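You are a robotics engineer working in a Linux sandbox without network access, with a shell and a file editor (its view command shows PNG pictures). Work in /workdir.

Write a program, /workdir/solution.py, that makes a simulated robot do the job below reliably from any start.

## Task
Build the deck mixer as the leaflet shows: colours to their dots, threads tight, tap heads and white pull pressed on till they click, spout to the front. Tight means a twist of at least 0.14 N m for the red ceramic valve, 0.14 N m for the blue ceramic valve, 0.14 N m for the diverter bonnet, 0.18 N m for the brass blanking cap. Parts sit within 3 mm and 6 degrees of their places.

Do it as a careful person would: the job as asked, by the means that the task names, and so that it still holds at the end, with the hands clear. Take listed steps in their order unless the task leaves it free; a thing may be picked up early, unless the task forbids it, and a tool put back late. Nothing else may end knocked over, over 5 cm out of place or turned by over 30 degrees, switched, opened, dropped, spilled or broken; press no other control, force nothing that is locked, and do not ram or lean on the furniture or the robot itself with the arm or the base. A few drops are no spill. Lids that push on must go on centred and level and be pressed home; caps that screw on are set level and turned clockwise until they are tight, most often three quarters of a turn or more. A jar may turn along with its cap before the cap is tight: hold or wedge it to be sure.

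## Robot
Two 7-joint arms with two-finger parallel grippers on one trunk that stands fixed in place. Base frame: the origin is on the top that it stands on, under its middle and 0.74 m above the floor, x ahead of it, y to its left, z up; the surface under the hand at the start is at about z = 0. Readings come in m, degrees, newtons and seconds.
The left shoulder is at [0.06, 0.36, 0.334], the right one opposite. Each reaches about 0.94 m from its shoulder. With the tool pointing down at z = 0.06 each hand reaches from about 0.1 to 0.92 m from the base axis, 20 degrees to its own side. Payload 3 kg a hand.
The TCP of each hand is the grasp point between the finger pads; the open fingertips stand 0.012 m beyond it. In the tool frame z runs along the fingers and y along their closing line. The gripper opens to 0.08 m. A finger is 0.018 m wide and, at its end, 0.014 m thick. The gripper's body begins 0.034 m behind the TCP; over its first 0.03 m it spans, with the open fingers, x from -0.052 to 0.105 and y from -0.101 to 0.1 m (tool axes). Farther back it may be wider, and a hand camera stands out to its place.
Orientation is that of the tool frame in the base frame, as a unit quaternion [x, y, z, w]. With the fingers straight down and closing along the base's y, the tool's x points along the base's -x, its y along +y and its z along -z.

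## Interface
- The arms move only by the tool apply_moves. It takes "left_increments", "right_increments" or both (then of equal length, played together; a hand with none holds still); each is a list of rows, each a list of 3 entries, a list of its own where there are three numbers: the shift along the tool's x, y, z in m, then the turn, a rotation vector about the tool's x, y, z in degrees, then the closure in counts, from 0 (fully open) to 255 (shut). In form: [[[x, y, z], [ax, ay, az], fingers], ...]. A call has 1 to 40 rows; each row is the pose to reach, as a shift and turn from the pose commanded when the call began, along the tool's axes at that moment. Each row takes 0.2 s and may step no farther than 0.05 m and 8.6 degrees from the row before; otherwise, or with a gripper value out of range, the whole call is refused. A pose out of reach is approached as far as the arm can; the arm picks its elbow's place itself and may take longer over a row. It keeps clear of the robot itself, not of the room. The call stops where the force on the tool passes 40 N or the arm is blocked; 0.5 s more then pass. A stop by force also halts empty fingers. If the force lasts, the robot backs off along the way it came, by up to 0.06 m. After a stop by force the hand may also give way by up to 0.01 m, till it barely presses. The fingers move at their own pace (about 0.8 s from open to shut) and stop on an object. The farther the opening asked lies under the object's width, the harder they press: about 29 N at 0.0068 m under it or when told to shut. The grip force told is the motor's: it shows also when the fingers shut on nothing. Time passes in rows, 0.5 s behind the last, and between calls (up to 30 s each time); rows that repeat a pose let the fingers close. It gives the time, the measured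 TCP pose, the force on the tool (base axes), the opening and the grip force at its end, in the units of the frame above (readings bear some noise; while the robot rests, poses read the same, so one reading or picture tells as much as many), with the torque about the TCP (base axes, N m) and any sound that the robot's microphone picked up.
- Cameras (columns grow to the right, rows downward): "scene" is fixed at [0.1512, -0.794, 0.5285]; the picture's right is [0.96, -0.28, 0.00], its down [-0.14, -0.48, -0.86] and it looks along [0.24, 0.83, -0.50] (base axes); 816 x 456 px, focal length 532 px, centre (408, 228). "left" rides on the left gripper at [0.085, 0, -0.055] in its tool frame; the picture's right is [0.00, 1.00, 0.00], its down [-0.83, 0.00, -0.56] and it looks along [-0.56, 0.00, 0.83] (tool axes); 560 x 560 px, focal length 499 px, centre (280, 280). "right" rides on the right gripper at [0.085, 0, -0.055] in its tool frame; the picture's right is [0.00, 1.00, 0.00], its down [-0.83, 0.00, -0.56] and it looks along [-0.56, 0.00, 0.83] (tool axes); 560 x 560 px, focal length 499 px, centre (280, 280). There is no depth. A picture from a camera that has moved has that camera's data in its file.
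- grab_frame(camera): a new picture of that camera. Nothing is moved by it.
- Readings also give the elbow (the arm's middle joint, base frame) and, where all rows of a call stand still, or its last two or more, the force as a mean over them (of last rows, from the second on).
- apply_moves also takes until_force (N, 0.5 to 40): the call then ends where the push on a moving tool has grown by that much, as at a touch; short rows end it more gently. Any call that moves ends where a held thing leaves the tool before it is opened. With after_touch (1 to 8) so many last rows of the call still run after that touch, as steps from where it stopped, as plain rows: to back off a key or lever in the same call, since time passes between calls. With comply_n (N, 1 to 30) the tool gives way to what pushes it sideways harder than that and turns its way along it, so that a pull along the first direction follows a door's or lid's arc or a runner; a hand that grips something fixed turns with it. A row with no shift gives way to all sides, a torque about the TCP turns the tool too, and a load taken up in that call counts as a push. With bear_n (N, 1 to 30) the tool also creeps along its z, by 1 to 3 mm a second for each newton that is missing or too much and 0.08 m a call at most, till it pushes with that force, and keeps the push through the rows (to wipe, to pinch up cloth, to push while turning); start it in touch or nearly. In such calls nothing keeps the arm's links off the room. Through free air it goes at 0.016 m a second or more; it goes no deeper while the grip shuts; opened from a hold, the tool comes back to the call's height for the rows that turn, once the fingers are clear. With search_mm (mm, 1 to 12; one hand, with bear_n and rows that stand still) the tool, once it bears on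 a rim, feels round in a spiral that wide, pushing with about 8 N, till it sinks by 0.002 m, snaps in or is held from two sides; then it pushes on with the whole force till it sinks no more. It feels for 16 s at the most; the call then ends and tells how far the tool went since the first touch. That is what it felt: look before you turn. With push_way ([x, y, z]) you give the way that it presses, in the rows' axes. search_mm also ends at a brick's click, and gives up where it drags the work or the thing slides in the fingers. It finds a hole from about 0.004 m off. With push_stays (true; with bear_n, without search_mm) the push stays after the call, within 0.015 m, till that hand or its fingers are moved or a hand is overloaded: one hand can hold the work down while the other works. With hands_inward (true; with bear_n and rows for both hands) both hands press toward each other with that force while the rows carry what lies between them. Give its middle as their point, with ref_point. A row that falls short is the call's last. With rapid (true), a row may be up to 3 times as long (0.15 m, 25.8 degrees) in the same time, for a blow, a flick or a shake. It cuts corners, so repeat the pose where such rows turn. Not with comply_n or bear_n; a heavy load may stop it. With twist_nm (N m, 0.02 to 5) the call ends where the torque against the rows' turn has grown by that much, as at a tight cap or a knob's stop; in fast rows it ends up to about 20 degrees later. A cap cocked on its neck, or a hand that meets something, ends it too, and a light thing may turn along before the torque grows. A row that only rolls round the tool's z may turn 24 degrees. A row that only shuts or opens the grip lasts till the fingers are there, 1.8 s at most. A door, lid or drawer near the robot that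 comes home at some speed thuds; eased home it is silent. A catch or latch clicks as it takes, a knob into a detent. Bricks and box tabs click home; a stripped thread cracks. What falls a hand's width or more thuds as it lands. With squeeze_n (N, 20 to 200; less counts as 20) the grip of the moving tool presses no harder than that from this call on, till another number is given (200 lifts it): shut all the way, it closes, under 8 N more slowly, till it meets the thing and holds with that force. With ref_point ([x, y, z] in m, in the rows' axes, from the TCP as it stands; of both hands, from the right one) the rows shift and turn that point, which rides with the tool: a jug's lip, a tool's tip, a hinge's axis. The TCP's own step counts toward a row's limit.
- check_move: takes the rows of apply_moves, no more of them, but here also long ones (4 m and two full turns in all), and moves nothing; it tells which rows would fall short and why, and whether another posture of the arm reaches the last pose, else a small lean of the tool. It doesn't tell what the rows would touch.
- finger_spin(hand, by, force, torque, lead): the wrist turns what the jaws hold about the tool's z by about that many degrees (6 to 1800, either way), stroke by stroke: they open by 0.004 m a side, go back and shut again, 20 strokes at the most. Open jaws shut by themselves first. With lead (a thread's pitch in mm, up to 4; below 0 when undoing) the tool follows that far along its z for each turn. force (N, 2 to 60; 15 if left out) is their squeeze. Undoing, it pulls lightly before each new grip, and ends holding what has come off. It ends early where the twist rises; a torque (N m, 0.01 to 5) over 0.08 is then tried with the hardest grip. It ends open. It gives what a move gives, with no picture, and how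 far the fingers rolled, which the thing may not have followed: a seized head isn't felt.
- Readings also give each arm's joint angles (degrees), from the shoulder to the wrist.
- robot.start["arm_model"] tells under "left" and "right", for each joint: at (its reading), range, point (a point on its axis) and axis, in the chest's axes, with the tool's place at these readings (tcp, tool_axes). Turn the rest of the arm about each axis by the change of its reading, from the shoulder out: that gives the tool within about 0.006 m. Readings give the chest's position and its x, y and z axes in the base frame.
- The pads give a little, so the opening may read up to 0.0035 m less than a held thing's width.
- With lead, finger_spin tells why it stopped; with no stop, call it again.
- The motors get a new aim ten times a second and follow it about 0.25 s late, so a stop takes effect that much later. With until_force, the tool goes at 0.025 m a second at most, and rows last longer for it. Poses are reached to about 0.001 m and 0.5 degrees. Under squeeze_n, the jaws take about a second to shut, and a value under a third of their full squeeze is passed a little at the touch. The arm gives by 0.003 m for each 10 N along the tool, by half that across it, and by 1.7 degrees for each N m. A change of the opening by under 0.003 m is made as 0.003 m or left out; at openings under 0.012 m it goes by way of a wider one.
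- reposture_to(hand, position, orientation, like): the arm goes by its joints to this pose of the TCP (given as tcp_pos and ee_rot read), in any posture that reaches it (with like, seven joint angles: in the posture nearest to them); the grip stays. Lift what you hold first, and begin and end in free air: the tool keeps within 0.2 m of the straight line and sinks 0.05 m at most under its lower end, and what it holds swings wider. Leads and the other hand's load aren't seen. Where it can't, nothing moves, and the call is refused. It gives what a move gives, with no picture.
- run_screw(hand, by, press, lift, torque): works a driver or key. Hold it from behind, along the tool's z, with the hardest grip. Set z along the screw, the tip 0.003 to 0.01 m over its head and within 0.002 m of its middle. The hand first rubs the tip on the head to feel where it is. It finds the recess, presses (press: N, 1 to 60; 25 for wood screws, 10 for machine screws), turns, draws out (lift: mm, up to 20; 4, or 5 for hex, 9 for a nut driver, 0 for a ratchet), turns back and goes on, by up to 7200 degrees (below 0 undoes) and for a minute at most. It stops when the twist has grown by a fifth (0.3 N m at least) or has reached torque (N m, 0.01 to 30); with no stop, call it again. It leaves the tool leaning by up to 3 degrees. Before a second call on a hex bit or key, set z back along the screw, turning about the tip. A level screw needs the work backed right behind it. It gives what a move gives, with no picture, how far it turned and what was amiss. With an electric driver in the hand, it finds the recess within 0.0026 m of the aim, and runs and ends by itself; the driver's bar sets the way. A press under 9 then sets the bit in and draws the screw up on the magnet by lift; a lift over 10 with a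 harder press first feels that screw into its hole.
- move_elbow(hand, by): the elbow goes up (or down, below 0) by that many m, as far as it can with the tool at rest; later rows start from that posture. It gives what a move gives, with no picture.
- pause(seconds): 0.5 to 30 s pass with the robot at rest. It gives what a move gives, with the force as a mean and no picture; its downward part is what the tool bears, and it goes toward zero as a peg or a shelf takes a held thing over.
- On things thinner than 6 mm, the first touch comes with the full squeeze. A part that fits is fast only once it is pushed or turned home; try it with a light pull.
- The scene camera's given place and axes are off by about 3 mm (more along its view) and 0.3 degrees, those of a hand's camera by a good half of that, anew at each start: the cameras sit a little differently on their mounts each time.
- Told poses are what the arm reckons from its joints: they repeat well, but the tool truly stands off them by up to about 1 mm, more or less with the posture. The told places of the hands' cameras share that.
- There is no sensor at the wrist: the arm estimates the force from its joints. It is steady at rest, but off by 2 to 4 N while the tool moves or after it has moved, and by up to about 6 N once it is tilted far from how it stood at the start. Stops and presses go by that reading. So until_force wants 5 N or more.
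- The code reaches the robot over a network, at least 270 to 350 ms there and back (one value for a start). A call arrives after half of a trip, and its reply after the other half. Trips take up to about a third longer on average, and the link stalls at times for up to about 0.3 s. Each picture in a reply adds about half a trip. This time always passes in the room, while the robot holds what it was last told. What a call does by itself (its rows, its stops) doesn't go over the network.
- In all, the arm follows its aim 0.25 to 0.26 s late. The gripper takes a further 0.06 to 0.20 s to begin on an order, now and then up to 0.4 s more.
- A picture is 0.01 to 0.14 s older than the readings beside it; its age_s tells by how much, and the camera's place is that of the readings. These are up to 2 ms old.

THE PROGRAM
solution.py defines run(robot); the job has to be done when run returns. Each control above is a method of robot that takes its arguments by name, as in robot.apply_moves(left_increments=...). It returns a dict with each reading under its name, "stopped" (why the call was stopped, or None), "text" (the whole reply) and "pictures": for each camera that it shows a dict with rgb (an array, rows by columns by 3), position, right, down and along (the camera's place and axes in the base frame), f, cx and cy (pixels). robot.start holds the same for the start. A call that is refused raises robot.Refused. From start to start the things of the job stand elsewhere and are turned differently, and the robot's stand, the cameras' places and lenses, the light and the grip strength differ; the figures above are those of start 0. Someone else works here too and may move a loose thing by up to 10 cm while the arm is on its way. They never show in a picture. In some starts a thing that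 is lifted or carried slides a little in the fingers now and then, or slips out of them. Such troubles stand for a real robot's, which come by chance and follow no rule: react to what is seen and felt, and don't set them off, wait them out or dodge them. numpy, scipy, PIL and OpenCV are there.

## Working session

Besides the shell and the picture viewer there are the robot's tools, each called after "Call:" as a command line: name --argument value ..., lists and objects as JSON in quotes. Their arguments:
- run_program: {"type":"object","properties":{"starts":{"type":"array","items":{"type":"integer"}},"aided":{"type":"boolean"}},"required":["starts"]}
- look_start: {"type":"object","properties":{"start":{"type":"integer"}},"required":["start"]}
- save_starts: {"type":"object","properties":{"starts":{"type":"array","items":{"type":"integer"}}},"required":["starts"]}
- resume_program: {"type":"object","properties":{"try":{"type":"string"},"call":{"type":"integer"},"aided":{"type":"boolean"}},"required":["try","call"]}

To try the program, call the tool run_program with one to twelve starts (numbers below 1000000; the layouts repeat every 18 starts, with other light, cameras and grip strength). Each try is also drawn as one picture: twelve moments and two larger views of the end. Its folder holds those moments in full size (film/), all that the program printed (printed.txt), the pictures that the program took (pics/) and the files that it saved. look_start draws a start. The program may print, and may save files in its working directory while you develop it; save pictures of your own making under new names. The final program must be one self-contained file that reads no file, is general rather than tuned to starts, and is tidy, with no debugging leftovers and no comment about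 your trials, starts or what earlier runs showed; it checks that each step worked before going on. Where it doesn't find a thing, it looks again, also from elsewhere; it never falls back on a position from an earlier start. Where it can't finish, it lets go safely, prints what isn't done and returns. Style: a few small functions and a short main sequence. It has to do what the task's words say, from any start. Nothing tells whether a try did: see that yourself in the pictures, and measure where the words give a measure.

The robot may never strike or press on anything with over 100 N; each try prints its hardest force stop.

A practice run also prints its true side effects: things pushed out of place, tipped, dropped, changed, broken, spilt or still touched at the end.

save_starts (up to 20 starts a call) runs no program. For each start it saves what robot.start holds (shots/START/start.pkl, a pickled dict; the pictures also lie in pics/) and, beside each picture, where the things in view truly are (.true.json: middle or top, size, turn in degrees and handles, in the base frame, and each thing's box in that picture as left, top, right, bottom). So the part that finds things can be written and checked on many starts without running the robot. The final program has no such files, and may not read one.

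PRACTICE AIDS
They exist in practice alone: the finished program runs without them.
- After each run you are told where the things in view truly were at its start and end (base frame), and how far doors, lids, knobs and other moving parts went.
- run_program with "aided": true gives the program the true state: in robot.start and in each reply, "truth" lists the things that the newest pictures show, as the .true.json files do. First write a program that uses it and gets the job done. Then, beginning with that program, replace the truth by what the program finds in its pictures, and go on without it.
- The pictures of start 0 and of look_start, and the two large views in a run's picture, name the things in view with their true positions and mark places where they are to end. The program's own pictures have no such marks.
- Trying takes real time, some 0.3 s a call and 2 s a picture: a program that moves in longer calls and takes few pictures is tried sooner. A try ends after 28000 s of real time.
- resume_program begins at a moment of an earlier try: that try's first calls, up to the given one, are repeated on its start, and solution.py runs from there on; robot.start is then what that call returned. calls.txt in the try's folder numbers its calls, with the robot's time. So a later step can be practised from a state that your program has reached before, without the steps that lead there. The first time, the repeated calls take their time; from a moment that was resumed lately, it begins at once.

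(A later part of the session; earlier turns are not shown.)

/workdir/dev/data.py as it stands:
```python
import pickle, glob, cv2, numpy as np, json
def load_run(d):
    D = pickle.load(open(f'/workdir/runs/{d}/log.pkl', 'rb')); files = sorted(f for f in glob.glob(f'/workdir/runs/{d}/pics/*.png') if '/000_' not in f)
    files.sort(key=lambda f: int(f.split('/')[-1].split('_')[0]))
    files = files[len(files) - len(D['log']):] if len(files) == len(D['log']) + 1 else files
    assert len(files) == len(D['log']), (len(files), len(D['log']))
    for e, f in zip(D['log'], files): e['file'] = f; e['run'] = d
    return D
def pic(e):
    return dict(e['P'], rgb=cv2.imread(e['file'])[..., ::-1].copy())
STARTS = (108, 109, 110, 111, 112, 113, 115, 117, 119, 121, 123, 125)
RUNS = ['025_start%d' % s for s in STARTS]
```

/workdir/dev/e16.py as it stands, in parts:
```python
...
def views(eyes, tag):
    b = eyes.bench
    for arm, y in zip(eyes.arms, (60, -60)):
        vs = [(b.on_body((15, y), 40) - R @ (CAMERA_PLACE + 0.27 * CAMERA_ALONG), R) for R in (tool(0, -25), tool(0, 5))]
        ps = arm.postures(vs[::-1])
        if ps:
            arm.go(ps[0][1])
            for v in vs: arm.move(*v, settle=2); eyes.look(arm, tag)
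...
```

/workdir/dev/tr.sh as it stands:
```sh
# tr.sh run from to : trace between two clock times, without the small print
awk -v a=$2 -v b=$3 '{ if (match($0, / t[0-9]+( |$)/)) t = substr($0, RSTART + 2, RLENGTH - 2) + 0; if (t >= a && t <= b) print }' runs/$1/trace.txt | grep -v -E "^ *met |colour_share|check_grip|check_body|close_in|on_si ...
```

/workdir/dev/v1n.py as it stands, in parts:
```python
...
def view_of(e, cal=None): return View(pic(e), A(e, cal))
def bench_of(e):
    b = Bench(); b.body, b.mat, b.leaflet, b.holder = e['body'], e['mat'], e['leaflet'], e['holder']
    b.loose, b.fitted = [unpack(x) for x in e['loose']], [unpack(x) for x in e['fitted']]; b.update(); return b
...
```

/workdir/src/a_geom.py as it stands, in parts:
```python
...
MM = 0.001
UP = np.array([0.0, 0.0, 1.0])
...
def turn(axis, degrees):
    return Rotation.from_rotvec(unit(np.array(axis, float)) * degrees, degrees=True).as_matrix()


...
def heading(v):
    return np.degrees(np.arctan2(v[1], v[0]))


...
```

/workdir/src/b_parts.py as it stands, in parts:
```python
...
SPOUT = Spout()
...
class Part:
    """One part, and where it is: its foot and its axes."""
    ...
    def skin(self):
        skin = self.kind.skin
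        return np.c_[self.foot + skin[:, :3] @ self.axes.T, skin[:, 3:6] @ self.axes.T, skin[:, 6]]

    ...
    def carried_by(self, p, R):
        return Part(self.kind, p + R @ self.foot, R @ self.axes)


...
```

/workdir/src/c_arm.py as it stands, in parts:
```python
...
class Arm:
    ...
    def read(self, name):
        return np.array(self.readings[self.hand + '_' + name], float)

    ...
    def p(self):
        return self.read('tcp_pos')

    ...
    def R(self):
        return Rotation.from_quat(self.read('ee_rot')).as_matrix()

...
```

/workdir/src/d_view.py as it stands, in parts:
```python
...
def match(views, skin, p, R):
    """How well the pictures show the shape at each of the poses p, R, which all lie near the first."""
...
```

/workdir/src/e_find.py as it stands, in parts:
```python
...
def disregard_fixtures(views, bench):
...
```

```bash
cd /workdir; cat src/c_arm.py; sh dev/tr.sh 039_start189 2029 2700 | cut -c1-220 | grep -v '^\s*met' | head -150
```

```text
# ------------------------------------------------------------------ the arms

CAMERA_PLACE = np.array([0.085, 0.0, -0.055])
CAMERA_ALONG = np.array([-0.562, 0.0, 0.827])
FINGERTIP = 0.0115
# Boxes in the tool frame: centre and half size in mm, and their turn about the tool's y.
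HAND_BOXES = [((0, 0, -52), (22, 103, 18), 0), ((0, 0, -90), (31, 105, 22), 0), ((0, 0, -135), (45, 98, 23), 0),
              ((-38, 0, -63), (16, 22, 19), 0), ((92, 0, -66), (14, 16, 14), -34), ((55, 0, -82), (30, 8, 8), -20)]
EASY_POSTURE = np.array([15.0, 10.0, 0.0, 130.0, 0.0, 45.0, 0.0])
OVERHEAD = np.array([0.0, -25.0, 0.0, 140.0, 0.0, 65.0])
PARKED = np.array([0.0, -30.0, 0.0, 65.0, 0.0, 60.0, 0.0])
UNFLIPPED = [-360, -360, -360, -360, -132, -6, -360], [360, 360, 360, 360, 132, 360, 360]  # the wrist never folds over
MAST = np.linspace([[0.029, 0, 0]], [[-0.11, 0, 0.55]], 24, axis=1)  # the post between the arms
ROOMY = 0.034  # with less clearance than this the links are moved along straight, checked lines only
JOINT_WEIGHT = np.array([1.0, 1.0, 0.8, 0.8, 0.5, 0.5, 0.3])


def hand_boxes(opening, load=()):
    side = opening / 2 / MM
    fingers = [((0, s * (side + y), z), half, 0) for s in (-1, 1)
               for y, z, half in ((7, 2.3, (9, 7, 9.2)), (14, -11, (10, 6, 4.5)), (18, -25, (10.5, 9, 9.5)))]
    boxes = HAND_BOXES + fingers + list(load)
    return [(np.array(c) * MM, np.array(h) * MM, turn([0, 1, 0], a)) for c, h, a in boxes]


def hand_clearance(p, R, boxes, points):
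    """Least distance, up to 0.03 m, between the points and the hand at each of the poses p, R."""
    p, R = np.reshape(p, (-1, 3)), np.reshape(R, (-1, 3, 3))
    gap = np.full(len(p), 0.03)
    for i in range(len(p)):
        local = (points - p[i]) @ R[i]
        local = local[(np.abs(local[:, :2]).max(1) < 0.16) & (np.abs(local[:, 2]) < 0.19)]
        for centre, half, axes in boxes if len(local) else ():
            out = np.abs((local - centre) @ axes) - half
            out = out[(out[:, 0] < 0.03) & (out[:, 1] < 0.03) & (out[:, 2] < 0.03)]
            if len(out):
                gap[i] = min(gap[i], (np.linalg.norm(np.maximum(out, 0), axis=1) + np.minimum(out.max(1), 0)).min())
    return gap


def hand_floor(p, R, boxes):
    """The lowest corner of every box of the hand, as (poses, boxes, 3)."""
    p, R = np.reshape(p, (-1, 1, 3)), np.reshape(R, (-1, 3, 3))
    corners = []
    for centre, half, axes in boxes:
        A = R @ axes
        corners.append(R @ centre - np.einsum('nij,nj->ni', A, half * np.where(A[:, 2] < 0, -1, 1)))
    return p + np.stack(corners, 1)


class Chain:
    """Kinematics of one arm, and spheres that cover it."""

    def __init__(self, model, chest):
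        self.at = np.array(model['at'])
        self.low, self.high = np.clip(np.array(model['range']).T, *UNFLIPPED)
        self.point, self.axis = np.array(model['point']) + chest, unit(np.array(model['axis']))
        self.tcp, self.axes = np.array(model['tcp']) + chest, np.array(model['tool_axes']).T
        self.cross = np.array([np.cross(np.eye(3), a) for a in self.axis])
        shoulder, upper, elbow, wrist = self.point[[0, 2, 3, 4]]
        fore = self.axis[4] * np.sign(self.axis[4] @ (wrist - elbow))
        side = self.axis[5] * self.axis[0, 2]
        balls = [(0, shoulder + k * self.axis[1], 0.064) for k in (-0.065, 0, 0.065)]
        balls += [(0, shoulder - k * UP, r) for k, r in ((0.08, 0.066), (0.15, 0.064), (0.22, 0.083), (0.3, 0.093))]
        balls += [(1, shoulder + k * (upper - shoulder), 0.062) for k in (0.3, 0.55, 0.8)]
        balls += [(2, elbow + k * self.axis[3], 0.062) for k in (-0.05, 0.05)]
        balls += [(3, wrist - k * fore, 0.061) for k in (0.31, 0.23)]
        balls += [(4, wrist - k * fore + s * side, r) for k, s, r in
                  ((0.17, 0.05, 0.052), (0.11, 0.08, 0.038), (0.06, 0.085, 0.042), (0, 0.07, 0.06), (0, 0, 0.058))]
        balls += [(6, self.tcp - k * self.axes[:, 2], 0.05) for k in (0.235, 0.18)]
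        self.links = len(balls)
        balls += [(6, self.tcp + self.axes @ (0, y, z), 0.042) for y in (-0.07, 0, 0.07) for z in (-0.065, -0.12)]
        balls += [(6, self.tcp + self.axes @ c, r) for c, r in
                  (((0.092, 0, -0.066), 0.025), ((-0.04, 0, -0.062), 0.028), ((0, 0.03, -0.01), 0.03),
                   ((0, -0.03, -0.01), 0.03))]
        self.link, self.centre, self.radius = (np.array(column) for column in zip(*balls))

    def frames(self, q):
        q = np.radians(np.atleast_2d(q) - self.at)[:, :, None, None]
        R, t, Rs, ts = np.eye(3)[None], 0.0, [], []
        for i, K in enumerate(self.cross):
            Q = np.eye(3) + np.sin(q[:, i]) * K + (1 - np.cos(q[:, i])) * (K @ K)
            t = t + (R @ (self.point[i] - Q @ self.point[i])[..., None])[..., 0]
            R = R @ Q
            Rs.append(R)
            ts.append(t)
        return np.stack(Rs, 1), np.stack(ts, 1)

    def pose(self, q):
        R, t = self.frames(q)
        return R[:, 6] @ self.tcp + t[:, 6], R[:, 6] @ self.axes

    def spheres(self, q):
        R, t = self.frames(q)
        return np.einsum('nkij,kj->nki', R[:, self.link], self.centre) + t[:, self.link]

    def solve(self, p, goal, q, rounds=30, margin=5):
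        """Joint angles for a pose from each of the seeds q, and which of them reach it."""
        q = np.array(np.atleast_2d(q), float)
        for _ in range(rounds):
            R, t = self.frames(q)
            tcp = R[:, 6] @ self.tcp + t[:, 6]
            twist = Rotation.from_matrix(goal @ np.swapaxes(R[:, 6] @ self.axes, 1, 2)).as_rotvec()
            error = np.c_[p - tcp, 0.3 * twist]
            if np.abs(error).max() < 1e-4:
                break
            axes = np.einsum('nkij,kj->nki', R, self.axis)
            J = np.concatenate([np.cross(axes, tcp[:, None] - np.einsum('nkij,kj->nki', R, self.point) - t),
                                0.3 * axes], 2)
            for _ in range(2):
                step = np.degrees(J @ np.linalg.solve(np.swapaxes(J, 1, 2) @ J + 2e-4 * np.eye(6), error[..., None]))
                step = step[..., 0]
                J = J * ~(((q <= self.low + margin) & (step < 0)) | ((q >= self.high - margin) & (step > 0)))[..., None]
            step *= np.minimum(1, 30 / (np.abs(step).max(1, keepdims=True) + 1e-9))
            q = np.clip(q + step, self.low + margin, self.high - margin)
        return q, np.linalg.norm(error, axis=1) < 0.001

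    def strain(self, q):
        """How awkward the postures are: near the joints' ends, or far from an easy posture."""
        room = np.minimum(q - self.low, self.high - q)
        return (np.maximum(0, 22 - room) ** 2).sum(-1) / 6 + np.abs(q - EASY_POSTURE) @ [0, 0.1, 0.3, 0, 0.3, 0, 0.05]


class Arm:
    """One arm: its readings, planned travel by the joints, and straight moves of the tool."""

    def __init__(self, robot, hand, readings, bench):
        self.robot, self.hand, self.readings, self.bench = robot, hand, readings, bench
        self.chain = Chain(readings['arm_model'][hand], np.array(readings['chest position']))
        self.random = np.random.default_rng(0)
        self.grip, self.way_out, self.seeds, self.heard = 0, [], [], ''
        self.failures = []  # poses that it has failed to get to
        self.held = None  # the part in the fingers, in the tool's frame
        self.camera_shift, self.mat_tone = np.zeros(3), None

    def read(self, name):
        return np.array(self.readings[self.hand + '_' + name], float)

    @property
    def p(self):
        return self.read('tcp_pos')

    @property
    def R(self):
        return Rotation.from_quat(self.read('ee_rot')).as_matrix()

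    @property
    def q(self):
        return self.read('joint angles')

    @property
    def opening(self):
        return float(self.read('width'))

    @property
    def other(self):
        return next(arm for arm in self.bench.arms if arm is not self)

    @property
    def load(self):
        """The box round the held part, in the tool's frame."""
        if not self.held:
            return ()
        points = self.held.points / MM
        return [((points.max(0) + points.min(0)) / 2, np.ptp(points, axis=0) / 2 * 0.9, 0)]

    def call(self, control, **arguments):
        try:
            reply = getattr(self.robot, control)(**arguments)
        except self.robot.Refused as refusal:
            raise Refusal(f'{control} was refused: {refusal}')
        self.readings.update(reply)
        self.heard += ''.join(line for line in reply['text'].splitlines() if line.startswith('heard'))
        if 'left the tool' in (reply.get('stopped') or ''):
            self.held = None
            raise Trouble('it slipped out of the fingers')
        return reply

    def rows(self, rows, **options):
        """Plays rows of (shift, turn) in the tool's axes. Tells whether they ended at a touch or twist that was asked for."""
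        for start in range(0, len(rows), 40):
            done = rows[start - 1] if start else (np.zeros(3), np.zeros(3))
            back = Rotation.from_rotvec(done[1], degrees=True).inv()
            part = [[back.apply(np.array(shift) - done[0]).tolist(),
                     (back * Rotation.from_rotvec(spin, degrees=True)).as_rotvec(degrees=True).tolist(), self.grip]
                    for shift, spin in rows[start:start + 40]]
            stop = self.call('apply_moves', **{self.hand + '_increments': part}, **options)['stopped']
            if stop and ('asked' in stop or 'bear_n' in options or 'until_force' in options and 'force' in stop):
                return True
            if stop:
                raise Trouble(stop)
        return False

    def line(self, p, R=None, speed=0.15, spin=35.0):
        shift = self.R.T @ (p - self.p)
        twist = np.zeros(3) if R is None else Rotation.from_matrix(self.R.T @ R).as_rotvec(degrees=True)
        n = int(np.ceil(max(np.linalg.norm(shift) / speed, np.linalg.norm(twist) / spin, 0.2) * 5 - 1e-6))
        return [(shift * k / n, twist * k / n) for k in range(1, n + 1)]

    def move(self, p, R=None, speed=0.15, spin=35.0, settle=0, **options):
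        rows = self.line(p, R, speed, spin)
        return self.rows(rows + rows[-1:] * settle, **options)

    def roll(self, degrees, rate, **options):
        return self.rows([(np.zeros(3), UP * a) for a in np.linspace(0, degrees, int(abs(degrees) / rate) + 2)[1:]], **options)

    def stay(self, count, **options):
        return self.rows([(np.zeros(3), np.zeros(3))] * count, **options)

    def set_opening(self, opening):
        self.grip = int(round(255 * np.clip(1 - opening / 0.08, 0, 1)))

    def shut(self, squeeze):
        self.grip = 255
        self.stay(3, squeeze_n=squeeze)

    def reaches(self, poses):
        rows = [[shift.tolist(), twist.tolist(), self.grip] for shift, twist in (self.line(*pose)[-1] for pose in poses)]
        return 'fall short' not in self.robot.check_move(**{self.hand + '_increments': rows})['text']

    def link_clearance(self, q, other):
        """Least gap of the links to the room and the table, and of the whole arm to itself and the other arm."""
        chain, n = self.chain, self.chain.links
        balls = chain.spheres(q)
        moving, near, far = (chain.link >= 2) & (np.arange(len(chain.link)) < n), chain.link <= 1, chain.link >= 4
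        gaps = [self.bench.tree.query(balls[:, moving], distance_upper_bound=0.15)[0] - chain.radius[moving],
                balls[:, moving, 2] - chain.radius[moving] - 0.01,
                (self.bench.limits - np.abs(balls[..., :2])).min(2) - chain.radius + 0.01]
        for ours, centres, radii in ((far, balls[:, near], chain.radius[near]),
                                     (slice(n, None), balls[:, chain.link == 3], chain.radius[chain.link == 3]),
                                     (chain.link >= 1, self.other.chain.spheres(other), chain.radius),
                                     (chain.link >= 2, MAST, 0.008)):
            apart = np.linalg.norm(balls[:, ours, None] - centres[:, None], axis=-1)
            gaps.append((apart - chain.radius[ours, None] - radii - 0.006).reshape(len(balls), -1))
        return np.concatenate(gaps, 1).min(1)

    def can_shift(self, shift):
        """Whether the tool can go straight by this shift, clear of everything."""
        q, boxes = self.q, hand_boxes(self.opening, self.load)
        for p in self.p + np.linspace(0.25, 1, 4)[:, None] * shift:
            q, good = self.chain.solve(p, self.R, q)
            gaps = [self.link_clearance(q, self.other.q), hand_clearance(p, self.R, boxes, self.bench.points),
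                    hand_floor(p, self.R, boxes)[0, :, 2] - MAT_TOP]
            if not good[0] or np.concatenate(gaps).min() < 0.005:
                return False
        return True

    def postures(self, poses, count=24):
        """Clear postures that run through the poses in turn, as (cost, angles at the last pose), best first."""
        chain = self.chain
        q = EASY_POSTURE + self.random.uniform(-1, 1, (count, 7)) * [90, 60, 110, 35, 150, 50, 130]
        q[:2 + len(self.seeds)] = [self.q, EASY_POSTURE] + self.seeds
        cost, least = np.zeros(count), np.full(count, 1.0)
        for i, (p, R) in enumerate(poses):
            last, (q, good) = q, chain.solve(p, R, q)
            least = np.minimum(least, self.link_clearance(q, PARKED))
            if i == 0 and good.any():
                self.seeds = [q[good][least[good].argmax()]] + self.seeds[:5]
            good &= (least > 0) & ((i == 0) | (np.abs(q - last)[:, :6].max(1) < 40))
            q, cost, least = q[good], (cost + chain.strain(q) / len(poses))[good], least[good]
            if not good.any():
                return []
        cost += np.abs(q - self.q) @ JOINT_WEIGHT / 16 + np.interp(least, [0, 0.016, ROOMY, 0.054], [500, 150, 25, 0])
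        return sorted(zip(cost, q), key=first)

    def path_to(self, goal, barred):
        """A short chain of postures to the goal, joined by clear straight joint moves that avoid the barred ones; or None."""
        chain, boxes, other = self.chain, hand_boxes(self.opening, self.load), self.other.q

        def clearance(q):
            p, R = chain.pose(q)
            lowest = hand_floor(p, R, boxes)[..., 2].min(1)
            tall = self.bench.points[self.bench.points[:, 2] > lowest.min() - 0.03]
            return np.min([self.link_clearance(q, other) - 0.005, lowest - 0.006, hand_clearance(p, R, boxes, tall)], 0)

        def clear(a, b):
            q = np.linspace(a, b, int(np.abs(b - a).max() / 2.5) + 2)
            away = np.abs(q[:, None] - ends).max(2)
            if any(((np.abs(q - bad).max(1) < 8) & (away.min(1) > 8)).any() for bad in barred):
                return False
            return (clearance(q) >= np.minimum((allowed + away * 0.0004).min(1), 0.02)).all()

        def route_through(nodes):
            nodes = np.r_[ends, nodes[clearance(nodes) > 0.0199]]
            cost, known = np.linalg.norm((nodes[:, None] - nodes) * JOINT_WEIGHT, axis=2) + 15, set()
            for _ in range(500):
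                before, route = dijkstra(cost, indices=1, return_predecessors=True)[1], [0]
                while route[-1] > 1 or len(route) == 1:
                    route.append(before[route[-1]])
                if route[-1] != 1:
                    break
                for i, j in zip(route, route[1:]):
                    if (i, j) not in known and not clear(nodes[i], nodes[j]):
                        cost[i, j] = cost[j, i] = 0
                        break
                    known.add((i, j))
                else:
                    return nodes[route]

        ends = np.array([self.q, goal])
        allowed = np.minimum(clearance(ends), 0.02) - 0.002
        p, R = chain.pose(ends)
        lifted = np.concatenate([chain.solve(p + UP * rise, R, ends)[0] for rise in (0.04, 0.08, 0.14, 0.2)])
        turned = np.c_[np.tile(OVERHEAD, (6, 1)), np.repeat(ends[:, 6], 3)]
        turned[:, 0] = np.tile([ends[0, 0], ends[:, 0].mean(), ends[1, 0]], 2)
        spread = self.random.normal(size=(200, 7)) * self.random.uniform(0.2, 1.3, (200, 1)) * [25, 20, 25, 18, 25, 22, 25]
        between = ends[0] + self.random.uniform(0, 1, (200, 1)) * (ends[1] - ends[0]) + spread - [0, 10, 0, 5, 0, 0, 0]
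        for nodes in (np.r_[lifted, turned], np.r_[lifted, turned, np.clip(between, chain.low + 6, chain.high - 6)]):
            path = route_through(nodes)
            if path is not None:
                return path

    def travel(self, goal):
        """Goes by the joints to the goal posture, in hops short enough to keep to the planned way. False if there is none."""
        barred = []
        while self.way_out:
            self.move(*self.way_out.pop(0), speed=0.1)
        for _ in range(8):
            if np.abs(goal - self.q).max() < 3:
                return True
            path = self.path_to(goal, barred)
            if path is None:
                continue
            longest = 55 / (1 + len(barred) / 4)
            for q in [q for a, b in zip(path, path[1:])
                      for q in np.linspace(a, b, int(np.abs(b - a)[:6].max() / longest) + 2)[1:]]:
                p, R = self.chain.pose(q)
                try:
                    reply = self.call('reposture_to', hand=self.hand, position=p[0].tolist(), like=q.tolist(),
                                      orientation=Rotation.from_matrix(R[0]).as_quat().tolist())
                except Refusal:
                    barred += [q, (q + self.q) / 2]
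                    break
                if reply['stopped']:
                    raise Trouble(reply['stopped'])
            else:
                return True
        return False

    def go(self, goal):
        """Parks the other arm and travels."""
        return self.other.travel(PARKED) and self.travel(goal)
 inspect left white diverter pull@(42, 36) t2029
 pic 145 t2029 []
 relocate_body -> True body [ 298.2635 -194.8711 0.6077] yaw -0.40 met 0.62
 on_site -> <white diverter pull foot [42. 35.5 71.4] mid [42. 35.6 80.4] tilt 0.2 hd 146>
 inspect -> <white diverter pull foot [42. 35.5 71.4] mid [42. 35.6 80.4] tilt 0.2 hd 146>
carry_out -> True
carry_out 13 swivel spout@(0, 0) t2029
 place swivel spout@(0, 0) t2029
 fetch swivel spout@(0, 0) t2029
 fitting_costs -> {'left': 1.0, 'right': 300}
 take <swivel spout foot [ 442.1 -501.2 6.6] mid [ 440.1 -501.2 42.6] tilt 3.3 hd 0> {'left': 1.0, 'right': 300} t2029
 reach -> <c300 right p [ 431.9 -501.2 97.2] yaw 0 lean 3> [ -6. -8. -16. 159. -2. 25. -20.]
 pic 146 t2047 []
 pic 147 t2049 []
 pic 148 t2053 []
 seen_closely -> <swivel spout foot [ 441.5 -499.6 6.6] mid [ 439.4 -499.7 42.6] tilt 3.3 hd 1>
 t2060 r {'until_force': 10} [ 432. -499.8 100.8] yaw 0.9 F [2. 0.2 2.4] Tz -0.07 w 0.0394 g 0.1 
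 t2061 r {'until_force': 10} [ 431.2 -499.5 97. ] yaw 0.9 F [ 1.3 -0.3 2.5] Tz -0.1 w 0.0394 g 0.0 
 t2063 r {'squeeze_n': 30} [ 431.4 -499.7 97.2] yaw 0.9 F [ 1.5 -1.7 2.9] Tz -0.14 w 0.0211 g 32.6 
 take -> right
 fetch -> right
 insert right swivel spout@(0, 0) t2065
 reach -> None
 !! insert TROUBLE no arm has a clear way to the mixer body
 !! place TROUBLE no arm has a clear way to the mixer body
 free_hands t2065
 put_down right {'left': 1, 'right': 1} t2069
 reach -> <c15 right p [407.9 -33.7 102.1] yaw 60 lean 0> [ 37. 4. 6. 142. -1. 34. -16.]
 t2084 r {'until_force': 6} [408. -33.5 97.1] yaw 59.9 F [ 1. 0.9 -1.1] Tz -0.03 w 0.0211 g 33.2 stopped in row 11 (right hand): the force on the tool changed by as much as was asked; 
 take_stock swivel spout@(0, 0) t2088
 reach -> <c18 left p [ 298.3 -194.9 132.6] yaw 180 lean 0> [ 62. 19. 6. 115. -3. 46. -112.]
 inspect left swivel spout@(0, 0) t2106
 pic 149 t2106 []
 pic 150 t2108 []
 pic 151 t2112 []
 relocate_body -> True body [ 299.1141 -196.0374 0.1932] yaw -0.39 met 0.58
 survey t2114
 mat [ 344.4039 -195.3107 0. ] yaw 0.31
 body [ 299.1984 -195.1305 0. ] yaw -0.26
 leaflet [ 509.7657 -220.7111 0. ] yaw -1.89
 <swivel spout foot [424.4 -5.4 12.9] mid [413.8 -32. 34.7] tilt 52.7 hd -6>
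 cameras [array([-0.7198, 2.0799, 0.1453]), array([ 1.7617, 0.3814, -0.7955])]
 place swivel spout@(0, 0) t2179
 fetch swivel spout@(0, 0) t2179
 fitting_costs -> {'left': 1.0, 'right': 279.7605}
 take <swivel spout foot [424.4 -5.4 12.9] mid [413.8 -32. 34.7] tilt 52.7 hd -6> {'left': 1.0, 'right': 279.7605} t2179
 reach -> <c904 right p [402.1 -61.5 58.9] yaw 68 lean 0> [ 40. 8. 1. 146. -0. 26. -27.]
 pic 168 t2204 []
 pic 169 t2207 []
 pic 170 t2211 []
 seen_closely -> <swivel spout foot [424.4 -11.2 14. ] mid [413.4 -32.9 40.6] tilt 42.4 hd -3>
 t2218 r {'until_force': 10} [403.4 -62.7 68.9] yaw 71.0 F [0.7 0.3 2.3] Tz -0.04 w 0.0357 g 0.1 
 t2219 r {'until_force': 10} [402.5 -63.2 65.2] yaw 71.0 F [2.2 1.5 1.6] Tz 0.08 w 0.0357 g 0.0 
 t2221 r {'squeeze_n': 30} [402.6 -63.2 65.2] yaw 70.9 F [2.3 1.5 1.5] Tz 0.01 w 0.0211 g 32.6 
 take -> right
 fetch -> right
 insert right swivel spout@(0, 0) t2223
 reach -> <c6 right p [ 296. -201.8 116.9] yaw 65 lean 42> [ 37. 3. 8. 143. -14. 75. -11.]
 pic 171 t2232 []
 pic 172 t2234 []
 relocate_body -> True body [ 299.5121 -195.1477 -0.2179] yaw -0.43 met 0.69
 t2242 r {'until_force': 12} [ 296. -201.6 141.6] yaw 64.4 F [-2.5 1.1 -1.2] Tz 0.42 w 0.0211 g 32.9 
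 t2247 r {'until_force': 8} [ 295.8 -201. 113.6] yaw 64.5 F [-2.3 1.3 1.2] Tz 0.29 w 0.0211 g 33.0 stopped in row 20 (right hand): the force on the tool changed by as much as was asked; 
 inspect right swivel spout@(0, 0) t2251
 pic 173 t2251 []
 pic 174 t2253 []
 pic 175 t2257 []
 relocate_body -> True body [ 299.281 -194.9087 0.1247] yaw -0.41 met 0.65
 on_site -> <swivel spout foot [ 0.9 -0.9 37.7] mid [-1. 0.1 73.7] tilt 3.5 hd -27>
 inspect -> <swivel spout foot [ 0.9 -0.9 37.7] mid [-1. 0.1 73.7] tilt 3.5 hd -27>
 fetch swivel spout@(0, 0) t2260
 fitting_costs -> {'left': 1.0, 'right': 1.0}
 take <swivel spout foot [ 300.2 -195.8 37.8] mid [ 298.3 -194.8 73.8] tilt 3.5 hd -27> {'left': 1.0, 'right': 1.0} t2260
 reach -> <c1 left p [ 290.9 -190.9 128.4] yaw -27 lean 3> [ 73. 17. -6. 119. -0. 41. 41.]
 pic 176 t2278 []
 pic 177 t2280 []
 pic 178 t2285 []
 seen_closely -> <swivel spout foot [ 298.5 -194.8 37.8] mid [ 296.6 -193.8 73.8] tilt 3.5 hd -27>
 t2290 l {'until_force': 10} [ 287.5 -190.7 171.5] yaw -26.6 F [ 0.6 -0.2 1.8] Tz -0.05 w 0.04 g 0.0 stopped in row 2 (left hand): the force on the tool changed by as much as was asked; 
 !! take TROUBLE the fingers do not get to their place
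 !! fetch TROUBLE the fingers do not get to their place
 !! place TROUBLE the fingers do not get to their place
 free_hands t2290
 take_stock swivel spout@(0, 0) t2296
 reach -> None
 survey t2296
 mat [ 344.1495 -195.518 0. ] yaw 0.30
 body [ 298.3236 -195.1902 0. ] yaw -0.14
 leaflet [ 508.2564 -221.403 0. ] yaw -1.15
 cameras [array([-0.7925, 2.1306, 0.0555]), array([ 1.8896, 0.3663, -0.6056])]
 place swivel spout@(0, 0) t2438
 fetch swivel spout@(0, 0) t2438
 fitting_costs -> {'left': 1.0, 'right': 151.8698}
 !! fetch TROUBLE no swivel spout is to be seen
 !! place TROUBLE no swivel spout is to be seen
 free_hands t2438
 take_stock swivel spout@(0, 0) t2458
 reach -> <c85 left p [ 298.3 -195.2 132. ] yaw 180 lean 0> [ 46. 21. 21. 114. -10. 47. -107.]
 inspect left swivel spout@(0, 0) t2469
 pic 211 t2469 []
 pic 212 t2472 []
 pic 213 t2476 []
 relocate_body -> True body [ 299.1363 -196.2952 0.0609] yaw -0.39 met 0.58
 on_site -> <swivel spout foot [ 0.4 0.6 37. ] mid [-0.7 -1.4 73. ] tilt 3.7 hd 22>
 inspect -> <swivel spout foot [ 0.4 0.6 37. ] mid [-0.7 -1.4 73. ] tilt 3.7 hd 22>
 place swivel spout@(0, 0) t2478
 fetch swivel spout@(0, 0) t2478
 fitting_costs -> {'left': 1.0, 'right': 1.0}
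 take <swivel spout foot [ 299.5 -195.7 37.1] mid [ 298.5 -197.7 73. ] tilt 3.7 hd 22> {'left': 1.0, 'right': 1.0} t2478
 reach -> <c69 left p [ 292.2 -202.7 127.7] yaw -158 lean 4> [ 51. 23. 19. 111. -13. 50. -81.]
 pic 214 t2488 []
 pic 215 t2490 []
 pic 216 t2494 []
 seen_closely -> <swivel spout foot [ 299.1 -195.1 37.1] mid [ 298.4 -197.3 73. ] tilt 3.7 hd 31>
 t2501 l {'until_force': 10} [ 292.9 -203.9 132.4] yaw -149.5 F [ 0.5 -1. 0.8] Tz -0.04 w 0.0397 g 0.1 
 t2502 l {'until_force': 10} [ 292.5 -203. 127.5] yaw -149.5 F [ 0.5 -1.4 0.9] Tz -0.06 w 0.0397 g 0.0 
 t2504 l {'squeeze_n': 30} [ 292.6 -202.5 127.5] yaw -149.4 F [1. 0.7 1.2] Tz 0.01 w 0.0217 g 33.3 
 take -> left
 fetch -> left
 insert left swivel spout@(0, 0) t2506
 reach -> <c85 left p [ 294.2 -196.3 131.9] yaw 180 lean 0> [ 73. 19. -6. 115. 3. 46. -115.]
 pic 217 t2513 []
 pic 218 t2515 []
 pic 219 t2519 []
 relocate_body -> True body [ 299.1834 -196.2143 0.0926] yaw -0.37 met 0.58
 t2528 l {'until_force': 12} [ 295.1 -196. 157. ] yaw 179.8 F [ 0.7 -0.9 -0.8] Tz -0.03 w 0.0211 g 32.9 
 t2530 l {'until_force': 8} [ 294.7 -196.4 152.2] yaw 179.4 F [ 0.4 -0.2 -0.2] Tz -0.1 w 0.0211 g 32.9 stopped in row 6 (left hand): the force on the tool changed by as much as was asked; 
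 t2547 l {'bear_n': 8, 'search_mm': 3} [ 292.6 -197.9 150.8] yaw 178.9 F [2.1 0.7 6.5] Tz -0.04 w 0.0211 g 32.7 the left tool went since the first touch: [-0.0021, -0.0009, -0.001]
 pic 220 t2549 []
 pic 221 t2552 []
 pic 222 t2556 []
 relocate_body -> True body [ 299.144 -196.3241 0.203 ] yaw -0.30 met 0.58
 t2565 l {'until_force': 12} [ 294.1 -196.1 157.6] yaw 179.3 F [ 0. 0.5 -1.5] Tz -0.03 w 0.0211 g 33.0 
 t2567 l {'until_force': 8} [ 294.3 -196.3 151.1] yaw 179.3 F [ 1. 0.6 -0.7] Tz -0.12 w 0.0211 g 33.1 stopped in row 8 (left hand): the force on the tool changed by as much as was asked; 
 t2584 l {'bear_n': 8, 'search_mm': 3} [ 293. -197.8 150.4] yaw 177.8 F [1.7 2. 6.2] Tz -0.17 w 0.0211 g 33.1 the left tool went since the first touch: [-0.0013, -0.0011, -0.0006]
 pic 223 t2586 []
 pic 224 t2589 []
 pic 225 t2593 []
 relocate_body -> True body [ 299.3847 -196.4354 0.0756] yaw -0.37 met 0.58
 t2601 l {'until_force': 12} [ 294.7 -196.6 157. ] yaw 179.7 F [ 0.4 0.1 -0.4] Tz -0.01 w 0.0211 g 32.6 
 t2604 l {'until_force': 8} [ 294.2 -197.4 150.4] yaw 179.7 F [-0.2 0.2 -0.6] Tz -0.06 w 0.0211 g 33.1 stopped in row 8 (left hand): the force on the tool changed by as much as was asked; 
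 t2621 l {'bear_n': 8, 'search_mm': 3} [ 296.4 -198.6 149.8] yaw 178.2 F [-0.4 2.3 6.5] Tz -0.04 w 0.0211 g 32.7 the left tool went since the first touch: [0.0019, -0.0012, -0.0005]
 !! insert TROUBLE the swivel spout does not go in
 !! place TROUBLE the swivel spout does not go in
 free_hands t2623
 put_down left {'left': 1, 'right': 1} t2624
 reach -> <c11 left p [425. -94.7 101.8] yaw -90 lean 0> [ 50. 19. 1. 120. -0. 40. -38.]
 t2639 l {'until_force': 6} [424.7 -94.7 95.2] yaw -90.0 F [ 0.6 -1.1 1. ] Tz -0.06 w 0.0211 g 33.4 
 take_stock swivel spout@(0, 0) t2644
 reach -> <c85 left p [ 299.4 -196.4 132.1] yaw 180 lean 0> [ 61. 20. 6. 114. -3. 46. -112.]
```

```bash
cd /workdir; cat > dev/s7.py <<'EOF'
exec(open('/workdir/dev/v1n.py').read())
ARCH = SPOUT.skin[SPOUT.skin[:, 0] < -0.02]
def circle(views, spout):
    yaws = np.arange(-180, 180, 15)
    s = np.array([match(views, ARCH, spout.foot[None], (turn(UP, y) @ spout.axes)[None])[0] for y in yaws])
    return yaws, s
def show(tag, views, b, spout):
    disregard_fixtures(views, b)
    y, s = circle(views, spout); k = s.argmax(); far = np.abs((y - y[k] + 180) % 360 - 180) > 30
    print('%-22s yaw %5.0f hd0 %4.0f best %4d %6.0f | rival %4d %6.0f' % (tag, heading(-views[0].R[:, 0]), heading(spout.axes[:, 0]), y[k], s[k], y[far][s[far].argmax()], s[far].max()), flush=True)
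for r in sys.argv[1:]:
    D = load_run(r); log = D['log']; i = 0
    while i < len(log) - 2:
        e = log[i]
        if len(e['fitted']) == 13 and not e['held'] and all(x['tag'] == e['tag'] and not x['held'] for x in log[i:i + 3]) and 'sweep' not in e['tag'] and (e['tag'].endswith('take') or 'inspect' in e['tag']):
            b = bench_of(e); views = [view_of(x) for x in log[i:i + 3]]
            if e['tag'].endswith('take'):
                sp = [p for p in b.loose if p.kind is SPOUT][0]
                if not sp.lies: show('%s %d take' % (r[4:], e['clock']), views, b, sp)
            else:
                show('%s %d site' % (r[4:], e['clock']), views, b, Part(SPOUT, np.r_[0, 0, 37] * MM, SPOUT.LEAN).carried_by(*b.body))
            i += 3
        else: i += 1
EOF
export OMP_NUM_THREADS=1; ls runs | tail -30 | tr '\n' ' '; (python3 dev/s7.py $(ls runs | grep -E '^039_') > /tmp/a.txt 2>&1 &  python3 dev/s7.py $(ls runs | grep -E '^03[68]_') > /tmp/b.txt 2>&1; wait); cat /tmp/a.txt /tmp/b.txt
```

```text
035_start132 035_start136 035_start141 035_start142 036_start180 036_start181 036_start182 036_start183 036_start184 036_start185 036_start186 036_start187 036_start188 036_start192 036_start196 036_start197 037_start181 038_start184 039_start189 039_start190 039_start191 039_start193 039_start194 039_start195 039_start202 039_start203 039_start204 039_start210 039_start214 039_start215 start189 2046 take     yaw     0 hd0    0 best    0   2778 | rival  -90   -729
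start189 2105 site     yaw   180 hd0   -0 best  165   -394 | rival -150   -924
start189 2250 site     yaw    64 hd0   -0 best   45   1790 | rival  -90     30
start189 2278 take     yaw   -27 hd0  -27 best   75    520 | rival -165   -106
start189 2469 site     yaw   180 hd0   -0 best   45    150 | rival  165   -637
start189 2487 take     yaw  -158 hd0   22 best   15    200 | rival -180   -373
start189 2651 site     yaw   180 hd0   -0 best  165   -426 | rival   90   -635
start189 2843 site     yaw   180 hd0   -0 best   90   -328 | rival  165   -523
start189 3055 site     yaw   179 hd0   -0 best    0    959 | rival  165   -480
start190 1772 take     yaw    -1 hd0   -1 best    0   2213 | rival -180   -885
start190 1822 site     yaw    -1 hd0   -1 best    0    445 | rival   45   -679
start191 1933 take     yaw     1 hd0    1 best    0   2529 | rival -180   -902
start191 1984 site     yaw    -0 hd0   -1 best    0    654 | rival  150   -754
start193 2084 take     yaw    -0 hd0   -0 best    0   2824 | rival -180  -1030
start194 1751 take     yaw     0 hd0    0 best    0   2769 | rival -180   -769
start194 1801 site     yaw    -0 hd0   -0 best    0    290 | rival -165   -703
start195 1707 take     yaw    -1 hd0   -1 best    0   2372 | rival -180   -802
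start195 1758 site     yaw    -1 hd0   -0 best    0    141 | rival  -60   -854
start202 2001 site     yaw    -1 hd0   -1 best    0    603 | rival -165   -536
start203 1833 take     yaw     0 hd0    0 best    0   2934 | rival -180   -808
start203 1884 site     yaw    -1 hd0   -1 best    0    612 | rival -180   -601
start204 2189 take     yaw     0 hd0    0 best    0   1729 | rival -105   -752
start204 2240 site     yaw    -1 hd0   -0 best    0    571 | rival -180   -468
start210 1906 site     yaw    -0 hd0   -0 best    0    574 | rival  150   -589
start214 1950 take     yaw     1 hd0    1 best    0   2510 | rival -180   -845
start215 2327 take     yaw     2 hd0    2 best    0   2993 | rival -180   -984
start215 2379 site     yaw     1 hd0    2 best    0    790 | rival   60   -789
start180 1823 site     yaw    -2 hd0   -1 best    0    595 | rival -180   -495
start181 1753 take     yaw     0 hd0    0 best    0   3140 | rival -180   -742
start181 1807 site     yaw    -0 hd0   -0 best    0    418 | rival -165   -544
start182 2043 take     yaw     1 hd0    1 best    0   3142 | rival -180   -828
start182 2093 site     yaw     1 hd0    1 best    0    424 | rival   45   -850
start183 2283 take     yaw    -1 hd0   -1 best    0   2215 | rival -180   -868
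start184 2316 site     yaw    -1 hd0   -1 best    0     36 | rival  -45   -571
start185 1640 take     yaw    -1 hd0   -1 best    0   2468 | rival -180   -823
start185 1689 site     yaw    -1 hd0   -1 best    0    602 | rival -180   -541
start186 2178 take     yaw    -1 hd0   -1 best    0   2205 | rival -180   -713
start186 2230 site     yaw    -1 hd0   -1 best    0    329 | rival -165   -552
start187 1950 site     yaw    -1 hd0   -1 best    0    719 | rival -165   -845
start188 1693 take     yaw    -0 hd0   -0 best    0   2868 | rival -180   -866
start188 1747 site     yaw    -0 hd0   -1 best    0    476 | rival  150   -825
start192 2308 site     yaw    -1 hd0   -1 best    0    672 | rival   45   -678
start196 1882 take     yaw     1 hd0    1 best    0   2695 | rival -180   -896
start197 2127 take     yaw     1 hd0    1 best    0   2589 | rival -180   -800
start197 2178 site     yaw     1 hd0    1 best    0    488 | rival   45   -841
start184 2372 site     yaw   179 hd0   -1 best  165    -91 | rival -150   -735
start184 2660 take     yaw   -87 hd0  -87 best  -15    478 | rival -180  -1310
start184 2731 site     yaw    -2 hd0   -1 best  -15    422 | rival -180   -548
start184 2750 take     yaw   -18 hd0  -18 best    0    720 | rival -150    -63
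start184 2798 site     yaw    -1 hd0   -1 best    0    232 | rival -165   -545
start184 2816 take     yaw    -1 hd0   -1 best    0    670 | rival -180    -34
start184 2861 site     yaw   179 hd0   -1 best  165   -161 | rival -150   -715
start184 2990 site     yaw   179 hd0   -1 best -180      3 | rival  -15  -1057
start184 3117 site     yaw   180 hd0   -1 best -165   -153 | rival  150   -563
start184 3244 site     yaw   179 hd0   -1 best -180   -133 | rival  -15  -1026
start184 3372 site     yaw   179 hd0   -1 best -165   -231 | rival  150   -387
start184 3497 site     yaw   179 hd0   -1 best  165   -196 | rival -150   -701
start184 3625 site     yaw   179 hd0   -1 best -165   -169 | rival  150   -585
start184 3751 site     yaw   179 hd0   -1 best -180   -151 | rival -135  -1051
start184 3879 site     yaw   179 hd0   -1 best -180   -154 | rival -135   -942
```

```bash
cd /workdir; sed -e 's/^    disregard_fixtures(views, b)$/    pass/' dev/s7.py > dev/s7b.py
export OMP_NUM_THREADS=1; (python3 dev/s7b.py $(ls runs | grep -E '^039_') > /tmp/a.txt 2>&1 &  python3 dev/s7b.py $(ls runs | grep -E '^03[68]_') > /tmp/b.txt 2>&1; wait); cat /tmp/a.txt /tmp/b.txt | grep -E 'site|189|184'
```

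```text
start189 2046 take     yaw     0 hd0    0 best    0   2778 | rival  -90    509
start189 2105 site     yaw   180 hd0   -0 best -180    502 | rival -135  -1388
start189 2250 site     yaw    64 hd0   -0 best   45   1638 | rival -105    -71
start189 2278 take     yaw   -27 hd0  -27 best -150   1107 | rival   75    732
start189 2469 site     yaw   180 hd0   -0 best -180    146 | rival   45    -57
start189 2487 take     yaw  -158 hd0   22 best   15    809 | rival -165    -18
start189 2651 site     yaw   180 hd0   -0 best -180    236 | rival   75   -782
start189 2843 site     yaw   180 hd0   -0 best -180    231 | rival   75   -714
start189 3055 site     yaw   179 hd0   -0 best    0    989 | rival -180    308
start190 1822 site     yaw    -1 hd0   -1 best    0   1224 | rival -150    449
start191 1984 site     yaw    -0 hd0   -1 best    0   1583 | rival -150    326
start194 1801 site     yaw    -0 hd0   -0 best    0   1326 | rival  150     81
start195 1758 site     yaw    -1 hd0   -0 best    0   1405 | rival -150    -14
start202 2001 site     yaw    -1 hd0   -1 best    0   1498 | rival -150    851
start203 1884 site     yaw    -1 hd0   -1 best    0   1838 | rival  150    346
start204 2189 take     yaw     0 hd0    0 best    0   1768 | rival  -90    475
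start204 2240 site     yaw    -1 hd0   -0 best    0   1591 | rival  150    390
start210 1906 site     yaw    -0 hd0   -0 best    0   2200 | rival  150    407
start215 2379 site     yaw     1 hd0    2 best    0   1898 | rival -150   -187
start180 1823 site     yaw    -2 hd0   -1 best    0   1919 | rival -150    352
start181 1807 site     yaw    -0 hd0   -0 best    0   1767 | rival  150    115
start182 2093 site     yaw     1 hd0    1 best    0   1909 | rival -150    -78
start184 2316 site     yaw    -1 hd0   -1 best -150    610 | rival    0    494
start185 1689 site     yaw    -1 hd0   -1 best    0   1567 | rival -150    663
start186 2230 site     yaw    -1 hd0   -1 best    0   1205 | rival -150    350
start187 1950 site     yaw    -1 hd0   -1 best    0   1873 | rival -150    212
start188 1747 site     yaw    -0 hd0   -1 best    0   1848 | rival -150    250
start192 2308 site     yaw    -1 hd0   -1 best    0   1717 | rival  150    183
start197 2178 site     yaw     1 hd0    1 best    0   1392 | rival -150    -40
start184 2372 site     yaw   179 hd0   -1 best -165    -25 | rival  150   -736
start184 2660 take     yaw   -87 hd0  -87 best  -15     67 | rival -180  -1457
start184 2731 site     yaw    -2 hd0   -1 best -150    440 | rival  -15    334
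start184 2750 take     yaw   -18 hd0  -18 best    0   1550 | rival -135   1537
start184 2798 site     yaw    -1 hd0   -1 best    0    906 | rival -150    524
start184 2816 take     yaw    -1 hd0   -1 best -150   1430 | rival    0   1318
start184 2861 site     yaw   179 hd0   -1 best -180    231 | rival  -15   -978
start184 2990 site     yaw   179 hd0   -1 best -180    628 | rival  -45   -917
start184 3117 site     yaw   180 hd0   -1 best -180    271 | rival  -15   -921
start184 3244 site     yaw   179 hd0   -1 best -180    387 | rival  -45   -959
start184 3372 site     yaw   179 hd0   -1 best -165    124 | rival  150   -573
start184 3497 site     yaw   179 hd0   -1 best -180     10 | rival  -45   -882
start184 3625 site     yaw   179 hd0   -1 best -180    346 | rival    0   -978
start184 3751 site     yaw   179 hd0   -1 best -180    318 | rival  -45   -990
start184 3879 site     yaw   179 hd0   -1 best -180    236 | rival  -45   -921
```

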